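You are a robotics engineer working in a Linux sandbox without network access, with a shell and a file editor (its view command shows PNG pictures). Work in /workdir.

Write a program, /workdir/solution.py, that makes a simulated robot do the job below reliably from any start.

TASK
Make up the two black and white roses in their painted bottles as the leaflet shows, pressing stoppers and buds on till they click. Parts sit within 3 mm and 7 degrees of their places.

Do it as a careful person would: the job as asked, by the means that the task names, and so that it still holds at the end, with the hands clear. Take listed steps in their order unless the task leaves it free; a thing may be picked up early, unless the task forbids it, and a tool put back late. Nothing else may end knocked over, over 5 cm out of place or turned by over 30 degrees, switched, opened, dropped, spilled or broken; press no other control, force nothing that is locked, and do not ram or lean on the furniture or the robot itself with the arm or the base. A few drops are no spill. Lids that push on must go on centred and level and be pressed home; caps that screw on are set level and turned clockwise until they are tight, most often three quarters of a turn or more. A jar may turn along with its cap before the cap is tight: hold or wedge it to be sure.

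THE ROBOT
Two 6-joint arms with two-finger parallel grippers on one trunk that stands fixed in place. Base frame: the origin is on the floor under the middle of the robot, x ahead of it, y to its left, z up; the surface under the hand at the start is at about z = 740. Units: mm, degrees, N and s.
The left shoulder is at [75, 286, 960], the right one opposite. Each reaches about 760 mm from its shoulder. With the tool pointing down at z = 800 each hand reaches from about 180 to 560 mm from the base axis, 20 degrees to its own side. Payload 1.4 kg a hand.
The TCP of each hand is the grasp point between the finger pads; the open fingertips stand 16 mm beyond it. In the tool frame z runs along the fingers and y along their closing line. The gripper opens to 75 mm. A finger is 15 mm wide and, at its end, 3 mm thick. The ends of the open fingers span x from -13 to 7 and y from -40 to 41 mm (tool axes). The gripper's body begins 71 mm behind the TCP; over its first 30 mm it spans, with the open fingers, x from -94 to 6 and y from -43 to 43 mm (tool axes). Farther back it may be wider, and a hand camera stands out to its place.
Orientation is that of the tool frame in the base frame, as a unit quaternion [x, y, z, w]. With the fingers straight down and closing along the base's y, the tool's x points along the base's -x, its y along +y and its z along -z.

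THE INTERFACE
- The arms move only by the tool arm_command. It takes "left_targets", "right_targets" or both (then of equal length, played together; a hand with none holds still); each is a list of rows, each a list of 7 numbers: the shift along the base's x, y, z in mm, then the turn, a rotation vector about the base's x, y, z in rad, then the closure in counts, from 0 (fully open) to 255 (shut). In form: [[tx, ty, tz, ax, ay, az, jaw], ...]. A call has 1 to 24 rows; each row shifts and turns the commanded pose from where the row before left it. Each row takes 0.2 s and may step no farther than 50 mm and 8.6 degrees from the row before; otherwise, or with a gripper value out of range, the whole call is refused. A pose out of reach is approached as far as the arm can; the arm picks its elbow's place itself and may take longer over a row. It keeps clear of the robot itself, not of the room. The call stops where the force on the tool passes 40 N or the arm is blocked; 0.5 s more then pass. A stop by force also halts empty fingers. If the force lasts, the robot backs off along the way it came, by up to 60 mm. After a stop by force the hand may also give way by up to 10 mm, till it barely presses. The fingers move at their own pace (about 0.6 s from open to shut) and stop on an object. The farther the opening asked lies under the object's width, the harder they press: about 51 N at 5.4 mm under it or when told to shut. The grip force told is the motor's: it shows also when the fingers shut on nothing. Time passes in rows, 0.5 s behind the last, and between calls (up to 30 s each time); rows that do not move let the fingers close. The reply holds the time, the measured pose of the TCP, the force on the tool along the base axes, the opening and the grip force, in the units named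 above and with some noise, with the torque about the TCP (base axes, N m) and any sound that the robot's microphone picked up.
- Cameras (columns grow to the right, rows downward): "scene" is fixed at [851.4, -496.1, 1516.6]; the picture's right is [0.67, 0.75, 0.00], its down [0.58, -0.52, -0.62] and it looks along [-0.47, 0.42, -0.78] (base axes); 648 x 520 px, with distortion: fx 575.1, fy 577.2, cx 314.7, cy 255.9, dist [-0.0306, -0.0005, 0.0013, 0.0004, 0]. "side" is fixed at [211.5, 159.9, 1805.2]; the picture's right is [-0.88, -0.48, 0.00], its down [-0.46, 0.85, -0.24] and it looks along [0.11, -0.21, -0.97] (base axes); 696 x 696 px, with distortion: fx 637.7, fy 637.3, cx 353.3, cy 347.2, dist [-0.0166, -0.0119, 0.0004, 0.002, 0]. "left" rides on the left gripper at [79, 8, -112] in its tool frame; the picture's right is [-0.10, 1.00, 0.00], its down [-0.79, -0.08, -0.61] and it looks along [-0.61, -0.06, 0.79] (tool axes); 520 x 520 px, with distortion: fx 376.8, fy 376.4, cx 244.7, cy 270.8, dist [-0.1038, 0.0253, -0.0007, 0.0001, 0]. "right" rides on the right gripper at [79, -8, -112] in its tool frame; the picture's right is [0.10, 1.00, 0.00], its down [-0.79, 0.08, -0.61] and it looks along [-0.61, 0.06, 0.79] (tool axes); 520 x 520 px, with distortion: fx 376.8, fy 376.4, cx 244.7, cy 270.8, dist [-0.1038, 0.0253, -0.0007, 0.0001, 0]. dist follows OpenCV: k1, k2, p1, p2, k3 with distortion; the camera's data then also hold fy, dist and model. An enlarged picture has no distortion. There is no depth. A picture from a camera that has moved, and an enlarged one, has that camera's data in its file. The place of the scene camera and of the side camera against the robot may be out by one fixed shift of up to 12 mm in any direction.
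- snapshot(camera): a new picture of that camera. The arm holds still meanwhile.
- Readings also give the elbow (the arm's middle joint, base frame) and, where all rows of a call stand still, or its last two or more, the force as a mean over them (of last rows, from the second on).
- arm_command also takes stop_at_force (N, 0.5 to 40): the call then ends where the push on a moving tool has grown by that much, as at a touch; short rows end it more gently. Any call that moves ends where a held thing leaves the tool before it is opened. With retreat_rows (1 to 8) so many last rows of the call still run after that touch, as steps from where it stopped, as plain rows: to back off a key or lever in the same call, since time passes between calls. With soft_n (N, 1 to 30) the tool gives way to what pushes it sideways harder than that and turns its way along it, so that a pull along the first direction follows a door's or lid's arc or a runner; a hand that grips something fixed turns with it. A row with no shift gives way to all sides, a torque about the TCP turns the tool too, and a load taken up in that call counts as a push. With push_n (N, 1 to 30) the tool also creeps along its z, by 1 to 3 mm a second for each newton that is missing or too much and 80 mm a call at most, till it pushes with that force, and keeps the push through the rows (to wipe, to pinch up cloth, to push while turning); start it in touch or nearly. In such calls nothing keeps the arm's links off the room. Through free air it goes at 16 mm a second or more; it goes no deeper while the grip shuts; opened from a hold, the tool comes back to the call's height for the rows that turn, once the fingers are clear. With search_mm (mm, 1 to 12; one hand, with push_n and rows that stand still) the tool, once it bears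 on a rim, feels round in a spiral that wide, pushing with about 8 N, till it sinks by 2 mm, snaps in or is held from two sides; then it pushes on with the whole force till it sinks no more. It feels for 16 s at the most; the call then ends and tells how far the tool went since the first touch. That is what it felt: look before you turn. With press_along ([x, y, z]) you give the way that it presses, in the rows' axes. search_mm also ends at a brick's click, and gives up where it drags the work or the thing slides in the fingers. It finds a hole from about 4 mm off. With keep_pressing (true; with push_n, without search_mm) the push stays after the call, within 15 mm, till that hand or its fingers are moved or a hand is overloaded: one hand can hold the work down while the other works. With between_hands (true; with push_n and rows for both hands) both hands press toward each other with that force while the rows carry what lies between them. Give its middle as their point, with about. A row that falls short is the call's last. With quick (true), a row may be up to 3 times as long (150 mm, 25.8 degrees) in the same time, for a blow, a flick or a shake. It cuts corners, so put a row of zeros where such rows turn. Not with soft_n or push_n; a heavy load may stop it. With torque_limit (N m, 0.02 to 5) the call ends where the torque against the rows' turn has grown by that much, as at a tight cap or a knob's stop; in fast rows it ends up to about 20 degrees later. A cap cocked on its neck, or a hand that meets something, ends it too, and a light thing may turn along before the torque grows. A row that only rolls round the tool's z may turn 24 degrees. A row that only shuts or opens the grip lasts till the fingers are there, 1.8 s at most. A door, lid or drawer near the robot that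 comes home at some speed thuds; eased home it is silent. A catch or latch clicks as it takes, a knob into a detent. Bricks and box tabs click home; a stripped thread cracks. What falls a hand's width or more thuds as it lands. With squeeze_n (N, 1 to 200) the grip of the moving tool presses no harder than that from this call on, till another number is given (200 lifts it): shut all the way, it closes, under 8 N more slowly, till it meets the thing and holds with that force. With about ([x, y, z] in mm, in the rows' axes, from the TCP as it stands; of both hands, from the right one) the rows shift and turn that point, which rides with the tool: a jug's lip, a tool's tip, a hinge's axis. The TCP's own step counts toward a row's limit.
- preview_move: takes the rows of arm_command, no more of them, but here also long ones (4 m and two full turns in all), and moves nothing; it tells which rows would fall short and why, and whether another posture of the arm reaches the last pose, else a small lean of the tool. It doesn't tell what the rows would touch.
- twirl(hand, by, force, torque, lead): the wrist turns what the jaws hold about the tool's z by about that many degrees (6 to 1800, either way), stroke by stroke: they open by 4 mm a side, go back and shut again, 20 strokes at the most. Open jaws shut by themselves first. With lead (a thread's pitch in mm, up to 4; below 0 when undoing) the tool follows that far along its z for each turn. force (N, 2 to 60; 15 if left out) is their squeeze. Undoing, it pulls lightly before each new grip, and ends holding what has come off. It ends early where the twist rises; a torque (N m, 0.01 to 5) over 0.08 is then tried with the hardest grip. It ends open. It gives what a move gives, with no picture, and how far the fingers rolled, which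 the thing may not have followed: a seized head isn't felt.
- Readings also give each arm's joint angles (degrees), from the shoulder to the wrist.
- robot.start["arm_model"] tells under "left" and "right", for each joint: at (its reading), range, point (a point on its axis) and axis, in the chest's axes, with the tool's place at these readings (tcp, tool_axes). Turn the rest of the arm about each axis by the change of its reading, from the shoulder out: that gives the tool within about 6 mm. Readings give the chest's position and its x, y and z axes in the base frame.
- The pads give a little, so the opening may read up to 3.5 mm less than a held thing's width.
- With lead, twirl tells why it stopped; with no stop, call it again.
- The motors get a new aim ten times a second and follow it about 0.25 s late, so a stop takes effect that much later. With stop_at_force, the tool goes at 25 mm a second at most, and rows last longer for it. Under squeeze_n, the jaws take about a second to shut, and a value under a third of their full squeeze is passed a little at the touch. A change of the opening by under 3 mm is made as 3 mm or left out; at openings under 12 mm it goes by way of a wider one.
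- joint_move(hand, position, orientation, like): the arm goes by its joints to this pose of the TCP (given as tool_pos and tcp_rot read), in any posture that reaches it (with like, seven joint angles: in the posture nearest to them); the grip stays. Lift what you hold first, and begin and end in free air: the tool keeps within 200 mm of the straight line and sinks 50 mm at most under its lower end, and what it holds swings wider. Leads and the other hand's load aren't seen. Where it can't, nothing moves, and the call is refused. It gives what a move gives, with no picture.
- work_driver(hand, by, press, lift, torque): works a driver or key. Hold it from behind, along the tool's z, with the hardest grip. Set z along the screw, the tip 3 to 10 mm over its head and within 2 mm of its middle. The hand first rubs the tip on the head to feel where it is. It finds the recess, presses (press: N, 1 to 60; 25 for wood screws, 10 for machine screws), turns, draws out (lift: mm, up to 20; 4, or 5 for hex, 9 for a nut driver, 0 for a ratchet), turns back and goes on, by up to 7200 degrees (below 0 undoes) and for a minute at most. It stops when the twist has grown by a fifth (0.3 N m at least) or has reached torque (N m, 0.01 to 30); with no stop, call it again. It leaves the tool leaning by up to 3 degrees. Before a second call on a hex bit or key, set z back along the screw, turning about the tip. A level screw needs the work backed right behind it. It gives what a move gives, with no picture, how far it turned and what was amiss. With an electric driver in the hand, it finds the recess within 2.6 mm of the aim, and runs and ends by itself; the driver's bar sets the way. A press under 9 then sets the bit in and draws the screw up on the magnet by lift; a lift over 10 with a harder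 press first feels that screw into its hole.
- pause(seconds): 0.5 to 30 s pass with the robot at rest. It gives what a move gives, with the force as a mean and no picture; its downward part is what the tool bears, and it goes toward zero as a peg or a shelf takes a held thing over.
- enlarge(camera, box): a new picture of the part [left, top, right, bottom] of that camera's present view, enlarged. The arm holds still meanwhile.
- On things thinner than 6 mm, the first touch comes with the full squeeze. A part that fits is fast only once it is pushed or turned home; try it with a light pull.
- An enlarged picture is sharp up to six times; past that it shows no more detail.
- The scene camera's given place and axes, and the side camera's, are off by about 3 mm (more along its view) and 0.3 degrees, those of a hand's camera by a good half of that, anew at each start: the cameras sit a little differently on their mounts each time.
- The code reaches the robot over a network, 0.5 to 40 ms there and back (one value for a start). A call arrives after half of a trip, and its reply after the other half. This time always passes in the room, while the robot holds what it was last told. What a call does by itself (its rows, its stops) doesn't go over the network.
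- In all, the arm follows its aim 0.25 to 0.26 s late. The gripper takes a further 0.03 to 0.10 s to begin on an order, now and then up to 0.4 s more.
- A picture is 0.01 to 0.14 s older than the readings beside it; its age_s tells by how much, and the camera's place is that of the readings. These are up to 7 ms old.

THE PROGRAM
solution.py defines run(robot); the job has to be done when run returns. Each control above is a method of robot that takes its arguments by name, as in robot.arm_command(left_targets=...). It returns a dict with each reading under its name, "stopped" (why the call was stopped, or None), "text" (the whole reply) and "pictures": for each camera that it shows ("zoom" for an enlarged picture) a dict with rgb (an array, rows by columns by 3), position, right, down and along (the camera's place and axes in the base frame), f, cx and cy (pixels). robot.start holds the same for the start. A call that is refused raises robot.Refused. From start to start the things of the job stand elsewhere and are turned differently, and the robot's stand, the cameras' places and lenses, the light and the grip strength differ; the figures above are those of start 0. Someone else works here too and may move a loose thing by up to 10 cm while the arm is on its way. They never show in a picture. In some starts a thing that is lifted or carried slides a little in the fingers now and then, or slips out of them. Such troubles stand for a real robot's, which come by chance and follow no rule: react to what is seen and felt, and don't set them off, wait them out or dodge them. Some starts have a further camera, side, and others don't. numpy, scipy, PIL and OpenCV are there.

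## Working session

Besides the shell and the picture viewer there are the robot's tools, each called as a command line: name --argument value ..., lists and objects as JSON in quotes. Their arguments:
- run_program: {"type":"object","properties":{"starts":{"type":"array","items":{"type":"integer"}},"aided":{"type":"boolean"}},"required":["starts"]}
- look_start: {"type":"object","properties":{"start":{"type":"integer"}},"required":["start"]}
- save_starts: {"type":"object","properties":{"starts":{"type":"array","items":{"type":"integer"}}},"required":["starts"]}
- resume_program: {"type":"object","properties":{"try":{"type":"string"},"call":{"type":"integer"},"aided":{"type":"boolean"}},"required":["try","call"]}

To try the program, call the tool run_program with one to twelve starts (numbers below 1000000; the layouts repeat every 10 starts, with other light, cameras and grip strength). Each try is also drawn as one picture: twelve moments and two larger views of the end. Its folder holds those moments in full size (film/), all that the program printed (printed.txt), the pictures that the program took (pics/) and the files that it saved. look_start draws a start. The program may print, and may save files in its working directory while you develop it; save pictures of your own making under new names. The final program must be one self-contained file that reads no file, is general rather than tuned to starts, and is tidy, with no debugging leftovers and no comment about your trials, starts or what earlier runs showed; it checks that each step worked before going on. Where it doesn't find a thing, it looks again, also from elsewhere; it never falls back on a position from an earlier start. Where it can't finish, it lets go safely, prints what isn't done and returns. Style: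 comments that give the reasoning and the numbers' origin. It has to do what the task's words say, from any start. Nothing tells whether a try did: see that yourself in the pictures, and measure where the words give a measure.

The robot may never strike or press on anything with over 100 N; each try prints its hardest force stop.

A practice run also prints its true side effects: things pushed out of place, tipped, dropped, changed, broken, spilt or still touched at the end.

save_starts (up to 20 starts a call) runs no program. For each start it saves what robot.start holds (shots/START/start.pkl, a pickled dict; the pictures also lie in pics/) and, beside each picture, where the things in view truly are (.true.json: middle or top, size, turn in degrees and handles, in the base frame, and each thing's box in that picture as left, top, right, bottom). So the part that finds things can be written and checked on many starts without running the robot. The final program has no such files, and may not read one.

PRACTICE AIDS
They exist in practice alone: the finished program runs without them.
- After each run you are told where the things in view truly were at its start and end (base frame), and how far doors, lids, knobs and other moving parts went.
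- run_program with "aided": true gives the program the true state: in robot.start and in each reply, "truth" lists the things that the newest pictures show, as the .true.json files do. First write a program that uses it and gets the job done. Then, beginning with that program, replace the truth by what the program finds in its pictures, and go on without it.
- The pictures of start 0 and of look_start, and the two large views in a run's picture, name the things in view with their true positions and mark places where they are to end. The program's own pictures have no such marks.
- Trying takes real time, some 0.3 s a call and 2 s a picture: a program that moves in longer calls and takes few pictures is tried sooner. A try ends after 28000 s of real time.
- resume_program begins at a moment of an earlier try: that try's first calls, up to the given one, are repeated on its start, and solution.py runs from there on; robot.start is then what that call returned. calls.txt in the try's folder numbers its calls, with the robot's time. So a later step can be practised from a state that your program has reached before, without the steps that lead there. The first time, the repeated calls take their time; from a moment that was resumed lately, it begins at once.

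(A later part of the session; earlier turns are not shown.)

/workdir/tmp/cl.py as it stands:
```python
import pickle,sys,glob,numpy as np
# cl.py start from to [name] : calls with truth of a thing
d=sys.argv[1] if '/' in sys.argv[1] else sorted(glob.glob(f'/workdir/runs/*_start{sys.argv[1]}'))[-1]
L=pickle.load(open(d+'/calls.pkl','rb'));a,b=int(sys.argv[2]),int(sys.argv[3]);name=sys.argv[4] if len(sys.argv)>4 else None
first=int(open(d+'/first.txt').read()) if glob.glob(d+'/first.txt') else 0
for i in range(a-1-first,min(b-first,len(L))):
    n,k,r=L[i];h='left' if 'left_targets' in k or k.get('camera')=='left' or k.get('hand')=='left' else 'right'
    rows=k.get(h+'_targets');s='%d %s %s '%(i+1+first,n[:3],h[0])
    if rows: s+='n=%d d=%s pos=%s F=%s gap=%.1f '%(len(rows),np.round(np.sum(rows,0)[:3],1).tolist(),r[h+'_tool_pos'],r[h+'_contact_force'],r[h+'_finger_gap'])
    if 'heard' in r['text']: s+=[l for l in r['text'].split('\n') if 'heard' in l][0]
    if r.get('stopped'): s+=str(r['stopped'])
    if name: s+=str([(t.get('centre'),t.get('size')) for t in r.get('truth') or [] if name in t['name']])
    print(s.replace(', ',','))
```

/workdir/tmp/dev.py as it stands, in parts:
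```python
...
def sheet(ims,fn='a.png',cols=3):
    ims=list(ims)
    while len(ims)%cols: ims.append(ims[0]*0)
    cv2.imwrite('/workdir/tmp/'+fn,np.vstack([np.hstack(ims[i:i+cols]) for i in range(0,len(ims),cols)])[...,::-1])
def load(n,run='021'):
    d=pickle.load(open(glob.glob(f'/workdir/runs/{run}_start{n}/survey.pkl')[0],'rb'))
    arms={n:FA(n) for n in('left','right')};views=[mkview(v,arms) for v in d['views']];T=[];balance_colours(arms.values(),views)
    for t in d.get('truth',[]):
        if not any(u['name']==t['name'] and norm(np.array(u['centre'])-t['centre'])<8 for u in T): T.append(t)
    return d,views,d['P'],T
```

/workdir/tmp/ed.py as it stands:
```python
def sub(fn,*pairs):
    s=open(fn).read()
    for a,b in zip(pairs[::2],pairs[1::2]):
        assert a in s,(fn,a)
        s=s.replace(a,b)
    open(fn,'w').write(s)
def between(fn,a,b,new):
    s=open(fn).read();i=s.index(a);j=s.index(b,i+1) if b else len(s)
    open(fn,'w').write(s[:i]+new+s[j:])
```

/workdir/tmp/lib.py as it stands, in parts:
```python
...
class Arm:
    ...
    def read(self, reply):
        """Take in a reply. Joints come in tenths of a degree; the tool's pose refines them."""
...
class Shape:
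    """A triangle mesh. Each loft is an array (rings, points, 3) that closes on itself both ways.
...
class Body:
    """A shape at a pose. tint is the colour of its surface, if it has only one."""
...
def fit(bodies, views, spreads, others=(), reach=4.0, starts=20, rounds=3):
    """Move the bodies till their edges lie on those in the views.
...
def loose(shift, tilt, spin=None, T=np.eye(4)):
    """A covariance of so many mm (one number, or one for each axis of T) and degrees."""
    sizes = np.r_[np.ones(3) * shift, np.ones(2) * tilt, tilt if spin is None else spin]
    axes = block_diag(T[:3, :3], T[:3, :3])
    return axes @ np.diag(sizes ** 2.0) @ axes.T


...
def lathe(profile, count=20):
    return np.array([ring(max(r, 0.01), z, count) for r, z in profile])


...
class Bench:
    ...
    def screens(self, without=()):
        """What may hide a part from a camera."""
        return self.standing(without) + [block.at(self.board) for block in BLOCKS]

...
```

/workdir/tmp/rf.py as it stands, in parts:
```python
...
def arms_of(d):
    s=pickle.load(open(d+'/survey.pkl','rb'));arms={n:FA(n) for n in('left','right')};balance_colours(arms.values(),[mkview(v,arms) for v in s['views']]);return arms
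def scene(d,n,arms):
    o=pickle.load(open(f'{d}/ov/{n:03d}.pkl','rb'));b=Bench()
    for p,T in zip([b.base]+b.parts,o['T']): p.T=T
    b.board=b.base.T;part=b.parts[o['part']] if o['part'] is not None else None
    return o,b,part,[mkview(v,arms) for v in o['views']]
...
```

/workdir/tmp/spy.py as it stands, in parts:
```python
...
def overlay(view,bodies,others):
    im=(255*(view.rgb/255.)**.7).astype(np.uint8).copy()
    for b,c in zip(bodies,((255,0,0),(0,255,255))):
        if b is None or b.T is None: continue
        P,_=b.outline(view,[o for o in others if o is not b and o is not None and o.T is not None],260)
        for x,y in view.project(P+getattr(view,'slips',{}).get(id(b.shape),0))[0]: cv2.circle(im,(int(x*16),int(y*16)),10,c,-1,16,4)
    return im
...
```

View /workdir/tmp/a.png

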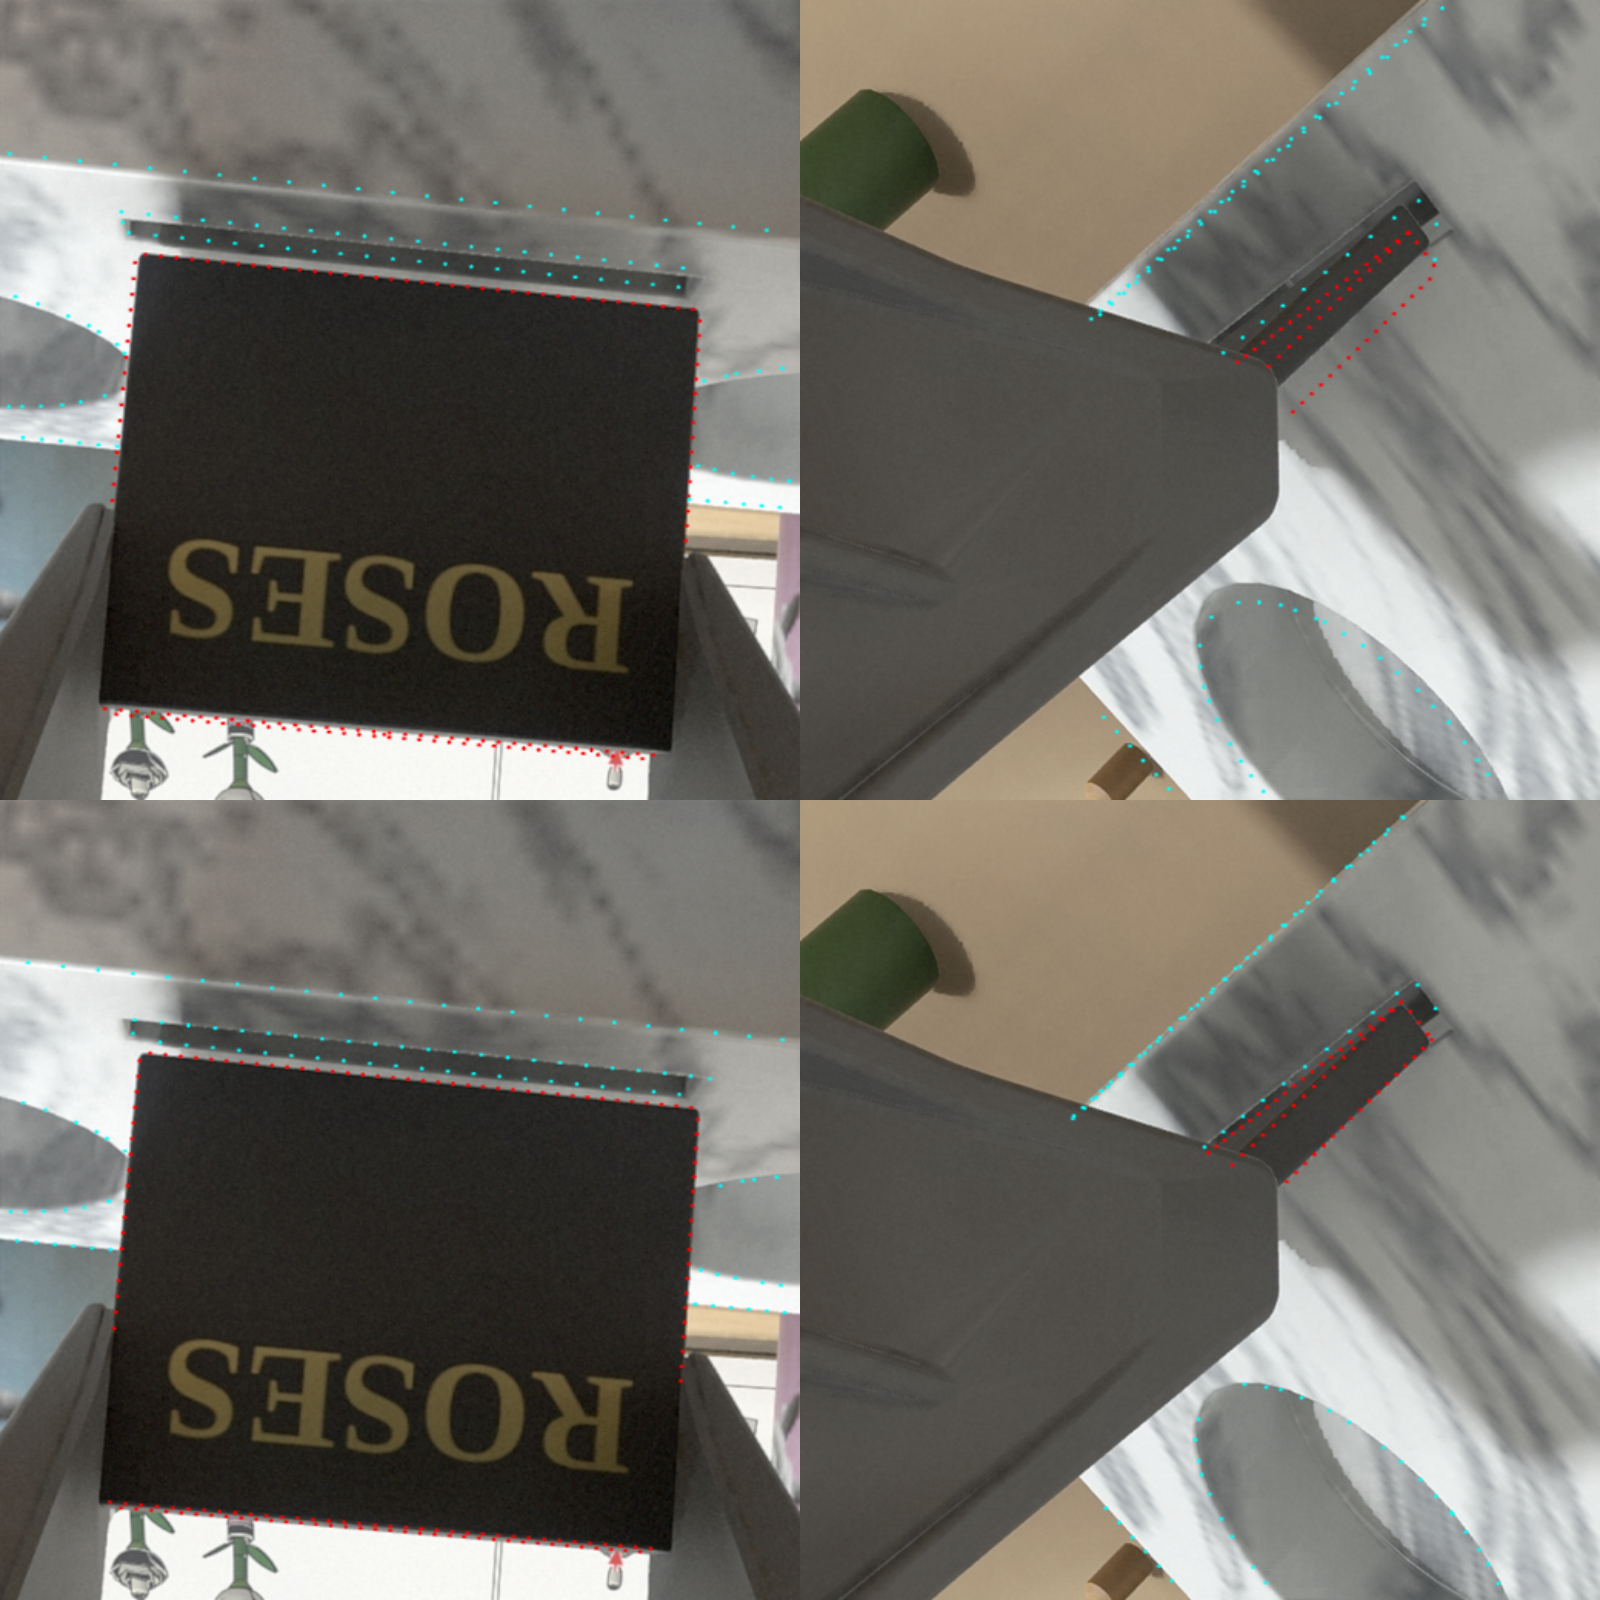

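```bash
cd /workdir && python3 - <<'EOF'
import pickle
L=pickle.load(open('runs/023_start41/calls.pkl','rb'))
for i in list(range(99,108))+[115,116,124,138,155,180,240]:
    n,k,r=L[i];print(i+1,n[:5],[x for x in k][0][:5],r.get('clock'),r.get('left_joint angles'),r.get('left_tool_pos'),r.get('right_tool_pos'))
print(L[103][2].keys())
EOF
```

```text
100 enlar camer None None None None
101 arm_c right 214.2 [-25.3, -5.7, 0.0, 95.6, 75.2, 89.6, -24.8] [289.3, 427.5, 1040.7] [382.6, -0.7, 830.5]
102 arm_c left_ 218.0 [11.0, 39.1, 0.0, 83.0, 53.4, 48.5, -19.0] [434.3, 126.2, 875.2] [382.3, -0.7, 830.5]
103 enlar camer None None None None
104 enlar camer None None None None
105 arm_c right 219.6 [10.9, 39.1, 0.0, 83.0, 53.4, 48.4, -19.0] [434.6, 126.4, 875.3] [386.4, -2.3, 818.8]
106 arm_c right 221.1 [10.9, 39.1, 0.0, 83.0, 53.4, 48.4, -19.0] [434.7, 126.3, 875.4] [385.2, -0.7, 817.2]
107 arm_c right 222.3 [10.9, 39.1, 0.0, 82.9, 53.4, 48.4, -19.0] [434.8, 126.3, 875.4] [385.7, -1.1, 817.4]
108 arm_c right 223.4 [10.9, 39.1, 0.0, 82.9, 53.4, 48.4, -19.0] [435.0, 126.1, 875.1] [386.1, -1.1, 817.6]
116 enlar camer None None None None
117 enlar camer None None None None
125 enlar camer None None None None
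139 enlar camer None None None None
156 enlar camer None None None None
181 arm_c right 305.0 [11.0, 39.5, 0.0, 82.2, 53.2, 48.2, -18.9] [438.2, 124.5, 875.6] [385.9, 0.3, 827.5]
241 enlar camer None None None None
dict_keys(['stopped', 'text', '4.10 times; it has an f, cx and cy of its own', 'truth'])
```

```bash
cd /workdir
cat > tmp/st.py <<'EOF'
# refit the stem's shape
__name__='x';exec(open('/workdir/tmp/rf.py').read())
S=[]
for s,ns in (('46',(42,43,45,47,48,51)),('49',(35,36,43,44,40))):
    d='/workdir/runs/023_start'+s;arms=arms_of(d)
    for n in ns:
        o,b,part,views=scene(d,n,arms)
        for v in views:
            v.doubt=1.5;S.append([v,part.T,b.screens([part])])
def shape(p):
    c0,cr,ch,z0,z1,r,ce,rr,tr,th=p
    return Shape(lathe([(0,0),(c0,0),(cr,ch),(cr,z0),(r,z0),(r,z1-ce),(r-ce,z1),(rr,z1),(rr,115.2-th),(tr,115.2),(0,115.2)]))
def score(p,keep=False):
    sh=shape(p);tot=[]
    for e in S:
        b=Body(sh,e[1]);fit([b],[e[0]],[loose(1.5,1)],e[2],reach=3,starts=4,rounds=3 if keep else 2);tot.append(b.support)
        if keep: e[1]=b.T;e[3:]=[b]
    return np.mean(tot)
p=np.array([6.3,7.7,2.5,14,26,12.5,.8,2.95,1.9,1.3]);score(p,True);best=score(p,True)
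for st in (.5,.25,.12):
    for i in range(len(p)):
        for sg in (1,-1):
            while True:
                q=p.copy();q[i]+=sg*st*(2 if i in(2,9) else .3 if i==7 else 1);v=score(q)
                if v>best+.001: p,best=q,v
                else: break
    score(p,True);best=score(p);print(p,best,flush=True)
sheet([cv2.resize(overlay(e[0],[e[3]],[]),(520,520)) for e in [S[i] for i in (0,2,6,7,8,9)]],cols=3)
EOF
timeout 550 python3 tmp/st.py
```

```text
Traceback (most recent call last):
  File "/workdir/tmp/st.py", line 9, in <module>
    v.doubt=1.5;S.append([v,part.T,b.screens([part])])
                            ^^^^^^
AttributeError: 'NoneType' object has no attribute 'T'
```

```bash
cd /workdir && wc -l src/*.py && cat build.sh
```

```text
   200 src/a_geom.py
   108 src/b_arm.py
   218 src/c_move.py
   113 src/d_solid.py
   104 src/e_plan.py
   143 src/f_calib.py
   209 src/g_fit.py
   163 src/h_kit.py
    51 src/i_survey.py
    65 src/j_bench.py
   207 src/k_find.py
    37 src/kin0.py
   167 src/l_grip.py
   391 src/m_work.py
  2176 total
#!/bin/bash
# usage: build.sh [experiment file]  -> solution.py ; always also writes tmp/lib.py for offline work
cd /workdir
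cat src/[a-p]_*.py > tmp/lib.py
if [ -n "$1" ]; then cat tmp/lib.py "$@" > solution.py; else cp tmp/lib.py solution.py; fi
python3 -m py_compile solution.py
```

```bash
cd /workdir && cat src/a_geom.py src/b_arm.py
```

```text
"""Make up the pair of bottle roses as the leaflet shows."""
import itertools
from functools import cached_property

import cv2
import numpy as np
from scipy import ndimage
from scipy.linalg import block_diag
from scipy.spatial import ConvexHull
from scipy.spatial.transform import Rotation

X, Y, Z = np.eye(3)


class Trouble(Exception):
    """A step did not work out; the message says what was seen or felt."""


# --------------------------------------------------------------------------------------
# Geometry.  Poses are 4 x 4 matrices in mm; angles are in degrees; arrays may be stacked.
# --------------------------------------------------------------------------------------

def norm(v):
    return np.linalg.norm(v, axis=-1)


def unit(v):
    v = np.asarray(v, float)
    return v / np.maximum(norm(v), 1e-12)[..., None]


def turn(rotvec):
    """Rotation matrices for rotation vectors given in degrees."""
    v = np.radians(np.asarray(rotvec, float))
    return Rotation.from_rotvec(v.reshape(-1, 3)).as_matrix().reshape(v.shape + (3,))


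def about(axis, angle):
    return turn(np.asarray(angle, float)[..., None] * axis)


def turn_of(R):
    """Rotation vectors in degrees for rotation matrices."""
    return np.degrees(Rotation.from_matrix(R.reshape(-1, 3, 3)).as_rotvec()).reshape(R.shape[:-1])


def angle(a, b):
    return np.degrees(np.arccos(np.clip((unit(a) * unit(b)).sum(-1), -1, 1)))


def pose(R=np.eye(3), p=(0, 0, 0)):
    R, p = np.asarray(R, float), np.asarray(p, float)
    T = np.zeros(np.broadcast_shapes(R.shape[:-2], p.shape[:-1]) + (4, 4))
    T[..., :3, :3], T[..., :3, 3], T[..., 3, 3] = R, p, 1
    return T


def inv(T):
    R = np.swapaxes(T[..., :3, :3], -1, -2)
    return pose(R, -(R @ T[..., :3, 3:])[..., 0])


def carry(T, points):
    """Points (n x 3, or one) taken through one pose or a stack of them."""
    points = np.asarray(points, float)
    if points.ndim == 1:
        return T[..., :3, :3] @ points + T[..., :3, 3]
    return points @ np.swapaxes(T[..., :3, :3], -1, -2) + T[..., None, :3, 3]


def nudged(T, step):
    """T shifted by step[:3] and turned about its own origin by step[3:], along world axes."""
    step = np.asarray(step, float)
    return pose(turn(step[..., 3:]) @ T[..., :3, :3], T[..., :3, 3] + step[..., :3])


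def shifted(T, shift):
    return pose(T[..., :3, :3], T[..., :3, 3] + shift)


def step_to(A, B):
    """The step for which nudged(A, step) is B."""
    R = B[..., :3, :3] @ np.swapaxes(A[..., :3, :3], -1, -2)
    return np.concatenate([B[..., :3, 3] - A[..., :3, 3], turn_of(R)], -1)


def swing(a, b):
    """The shortest rotation that takes direction a to direction b."""
    axis = np.cross(a, b)
    axis = np.where(norm(axis)[..., None] < 1e-9, np.cross(a, X + 0.37 * Y), axis)
    return turn(unit(axis) * angle(a, b)[..., None])


def grid(*axes):
    """All combinations of the given values, one flat array for each axis."""
    return [g.ravel() for g in np.meshgrid(*axes, indexing="ij")]


# Hues as log(red / green) and log(blue / green), measured in balanced pictures. Light and shade
# hardly change them. Black and white are both grey, and differ in brightness.
HUES = [("grey", 0.0, 0.0), ("grey", 0.05, -0.06), ("pink", 0.23, 0.14), ("blue", -0.18, 0.08),
        ("green", -0.38, -0.42), ("green", -0.28, -0.5), ("green", -0.23, -0.27), ("green", -0.18, -0.55),
        ("yellow", 0.04, -0.36), ("wood", 0.2, -0.27), ("wood", 0.3, -0.42), ("wood", 0.13, -0.22),
        ("mat", -0.41, -0.14), ("mat", -0.2, -0.09)]
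GRIPPER_GREY = np.array([58.7, 57.0, 55.0])         # its colour when the marble is a neutral 210


class View:
    """A picture without distortion, together with the pose of its camera."""

    def __init__(self, picture, T, arm):
        self.K = np.array([[picture["f"], 0, picture["cx"]],
                           [0, picture.get("fy", picture["f"]), picture["cy"]], [0, 0, 1.0]])
        self.rgb = np.ascontiguousarray(picture["rgb"], np.uint8)
        if "dist" in picture:
            self.rgb = cv2.undistort(self.rgb, self.K, np.asarray(picture["dist"], float))
        self.T, self.f = T, self.K[0, 0]
        self.size = np.array(self.rgb.shape[1::-1])
        self.arm, self.q = arm, arm.q
        self.screens = arm.solids()     # bodies of the robot that stand in this view
        self.doubt = 0.8                # mm that it may be off sideways, as calibration leaves it

    @property
    def eye(self):
        return self.T[:3, 3]

    def project(self, points):
        """Pixels and depths of world points."""
        p = (points - self.eye) @ self.T[:3, :3] @ self.K.T
        return p[..., :2] / np.maximum(p[..., 2:], 1.0), p[..., 2]

    def rays(self, pixels):
        ones = np.ones(np.shape(pixels)[:-1] + (1,))
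        return np.concatenate([pixels, ones], -1) @ np.linalg.inv(self.K).T @ self.T[:3, :3].T

    def on_plane(self, pixels, z):
        rays = self.rays(pixels)
        return self.eye + rays * (z - self.eye[2]) / np.minimum(rays[..., 2:], -1e-6)

    def inside(self, pixels, margin=2):
        return ((pixels >= margin) & (pixels < self.size - 1 - margin)).all(-1)

    def cover(self, solids):
        """A mask of the pixels that the solids cover."""
        mask = np.zeros(self.rgb.shape[:2], np.uint8)
        for solid in solids:
            pixels, depth = self.project(solid.corners)
            if (depth > 5).sum() >= 3:
                outline = cv2.convexHull(np.clip(pixels[depth > 5], -1e4, 1e4).astype(np.float32))
                cv2.fillConvexPoly(mask, outline.round().astype(np.int32), 1)
        return mask

    @cached_property
    def clear(self):
        """A mask of the pixels that are well clear of the robot."""
        grow = 2 * int(self.f / 60) + 1
        return 1 - cv2.dilate(self.cover(self.screens), np.ones((grow, grow), np.uint8))

    @cached_property
    def shades(self):
        """For each pixel the nearest of the HUES, and its brightness."""
        rgb = cv2.GaussianBlur(self.rgb.astype(np.float32), (0, 0), 0.8) * self.arm.balance.astype(np.float32)
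        red, green, blue = cv2.split(np.log(rgb + 8))
        hue = np.argmin([(red - green - a) ** 2 + (blue - green - b) ** 2 for _, a, b in HUES], 0)
        light = rgb.max(2)
        # Black takes on the tint of the wood beside it, but no shadow makes the wood that dark.
        return np.where((light < 42) & (red > green), 0, hue).astype(np.uint8), light.astype(np.uint8)

    def mask(self, colour, leeway=0):
        """The pixels of that colour. Leeway lets black and white overlap, for unusual exposures,
        and takes in the yellow that a thin leaf gives when it is blurred with the wood."""
        hue, light = self.shades
        if colour in ("black", "white"):
            return self.mask("grey") & (light < 80 + leeway if colour == "black" else light >= 80 - leeway)
        names = ("green", "yellow") if colour == "green" and leeway else (colour,)
        return np.array([name in names for name, _, _ in HUES])[hue]

    @cached_property
    def slopes(self):
        """Squared slopes of the log colours (xx, xy, yy), so that edges on black count like others."""
        level = cv2.GaussianBlur(np.log(self.rgb.astype(np.float32) + 18), (0, 0), 0.9)
        dy, dx = np.gradient(level, axis=(0, 1))
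        slopes = np.dstack([(dx * dx).sum(2), (dx * dy).sum(2), (dy * dy).sum(2)])
        grain = np.sqrt(np.median(slopes[..., 0] + slopes[..., 2]))
        return slopes / np.float32(max(0.025, 3 * grain) ** 2)


def camera_pose(picture):
    axes = np.array([picture["right"], picture["down"], picture["along"]]).T
    return pose(Rotation.from_matrix(axes).as_matrix(), picture["position"])


def sample(image, pixels):
    """Bilinear samples of an image at an array of pixels."""
    flat = np.asarray(pixels, np.float32).reshape(-1, 2)
    padded = np.concatenate([flat, np.zeros((-len(flat) % 256 or 256, 2), np.float32)])
    out = cv2.remap(image, padded.reshape(-1, 256, 2), None, cv2.INTER_LINEAR,
                    borderMode=cv2.BORDER_REPLICATE)
    return out.reshape((-1,) + image.shape[2:])[:len(flat)].reshape(pixels.shape[:-1] + image.shape[2:])


# --------------------------------------------------------------------------------------
# The arms.  Joint vectors hold the six real joints as they are read: base, shoulder,
# elbow, wrist pitch, wrist swing, roll.
# --------------------------------------------------------------------------------------

OPEN = 75.0                                 # the widest opening of the fingers
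REAL_JOINTS = [0, 1, 3, 4, 5, 6]            # the third of the seven that are told is rigid
FLIP = np.diag([-1.0, 1.0, -1.0])           # the tool's axes when it points straight down


class Chain:
    """Forward and inverse kinematics of one arm. The lengths are those of arm_model."""

    LINKS = np.array([264.0, 252.24, 74.0])     # upper arm, forearm, wrist
    KINK = 13.76                                # the forearm's chord rises 60 mm in 245 mm
    SHOULDER = 20.0                             # ahead of the base joint's axis
    TCP = np.array([-44.0, 0.0, -166.3])        # from where swing and roll axes cross

    def __init__(self, side, base=np.zeros(6), links=np.zeros(3)):
        self.side = side
        self.base = nudged(pose(p=[60, 300 * side, 960]), base)
        self.links = self.LINKS + links

    def frames(self, q):
        """The tool's pose, and for each joint a point on its axis and that axis."""
        q = np.moveaxis(np.asarray(q, float), -1, 0)
        yaw = self.base[:3, :3] @ about(Z, -self.side * q[0])
        shoulder = self.base[:3, 3] + self.SHOULDER * yaw[..., 0]
        elbow = shoulder + self.links[0] * (yaw @ about(Y, q[1]))[..., 2]
        wrist = elbow + self.links[1] * (yaw @ about(Y, q[1] + q[2] - 90 - self.KINK))[..., 0]
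        pitch = yaw @ about(Y, q[1] + q[2] + q[3] - 180)
        cross = wrist - self.links[2] * pitch[..., 2]
        R = pitch @ about(X, self.side * (q[4] - 90)) @ about(Z, self.side * q[5])
        points = [self.base[:3, 3] + 0 * shoulder, shoulder, elbow, wrist, cross, cross]
        axes = [-self.side * yaw[..., 2], yaw[..., 1], yaw[..., 1], yaw[..., 1],
                self.side * pitch[..., 0], self.side * R[..., 2]]
        return pose(R @ FLIP, cross + R @ self.TCP), np.stack(points, -2), np.stack(axes, -2)

    def forward(self, q):
        return self.frames(q)[0]

    def jacobian(self, q, point=None):
        """Shift of a point on the tool (the TCP if none) and turn, per degree of each joint."""
        T, points, axes = self.frames(q)
        point = T[:3, 3] if point is None else point
        return np.vstack([np.radians(np.cross(axes, point - points)).T, axes.T])

    def inverse(self, T):
        """Joints for tool poses, elbow up; NaN where the pose is too far away."""
        T = inv(self.base) @ T
        R = T[..., :3, :3] @ FLIP
        cross = T[..., :3, 3] - R @ self.TCP
        yaw = np.degrees(np.arctan2(cross[..., 1], cross[..., 0]))
        M = about(Z, -yaw) @ R
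        pitch = np.arctan2(M[..., 0, 2], M[..., 2, 2])
        upper, fore, wrist = self.links
        out = norm(cross[..., :2]) - self.SHOULDER + wrist * np.sin(pitch)
        up = cross[..., 2] + wrist * np.cos(pitch)
        with np.errstate(invalid="ignore"):
            bend = np.arccos((out ** 2 + up ** 2 - upper ** 2 - fore ** 2) / (2 * upper * fore))
        lean = np.degrees(np.arctan2(out, up) - np.arctan2(fore * np.sin(bend), upper + fore * np.cos(bend)))
        elbow = np.degrees(bend) + self.KINK
        return np.stack([-self.side * yaw, lean, elbow, np.degrees(pitch) + 180 - lean - elbow,
                         90 - self.side * np.degrees(np.arcsin(np.clip(M[..., 1, 2], -1, 1))),
                         self.side * np.degrees(np.arctan2(M[..., 1, 0], M[..., 1, 1]))], -1)


class Errors:
    """How the true arm differs from what its motors read. Each entry: usual value, spread."""

    PRIOR = {
        "zero": ([0] * 6, [1, 1, 1.5, 3, 3, 3]),                      # joint zeros, degrees
        "base": ([0] * 6, [7, 7, 4, 0.4, 0.6, 0.4]),                  # mm and degrees
        "links": ([0] * 3, [1.5] * 3),                                # mm
        "mount": ([0] * 6, [2, 2, 2, 0.25, 0.25, 0.25]),              # the camera on the hand
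        "sag": ([0, 0.11, -0.15, 0.8, 0.9, 0], [1e-3, 0.06, 0.08, 0.25, 0.5, 1e-3]),  # degrees per N m
        "gain": ([0, -0.55, 0, 0, 0, 0], [0.15, 0.3, 0.25, 0.3, 0.2, 0.05]),       # degrees per radian
    }
    MEAN, SPREAD = (np.concatenate(column).astype(float) for column in zip(*PRIOR.values()))
    MIDDLE = np.array([25, 20, 90, 60, 90, 0])
    MASSES = [1.5, 1.0, 0.45, 0.4, 0.8]         # kg, estimates for the links from the upper arm out

    def __init__(self, side, mount, values=MEAN):
        ends = np.cumsum([len(mean) for mean, _ in self.PRIOR.values()])
        self.zero, base, links, shift, self.sag, self.gain = np.split(values, ends[:-1])
        self.values, self.chain, self.mount = values, Chain(side, base, links), nudged(mount, shift)

    def bend(self, q):
        """True minus read joint angles."""
        T, points, axes = self.chain.frames(q)
        middles = [(points[..., i, :] + points[..., i + 1, :]) / 2 for i in (1, 2, 3, 4)]
        middles.append(carry(T, [-35, 0, -100]))
        torque = np.zeros(np.shape(q))
        for i, (middle, mass) in enumerate(zip(middles, self.MASSES)):
            lever = (middle[..., None, :] - points[..., :i + 2, :]) / 1000
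            torque[..., :i + 2] += (np.cross(lever, -9.81 * mass * Z) * axes[..., :i + 2, :]).sum(-1)
        return self.zero + self.sag * torque + self.gain * np.radians(q - self.MIDDLE)

    def tool(self, q):
        return self.chain.forward(q + self.bend(q))

    def joints(self, T):
        """The readings at which the tool truly has the pose T."""
        true = self.chain.inverse(T)
        safe = np.nan_to_num(true)
        return true - self.bend(safe - self.bend(safe))
```

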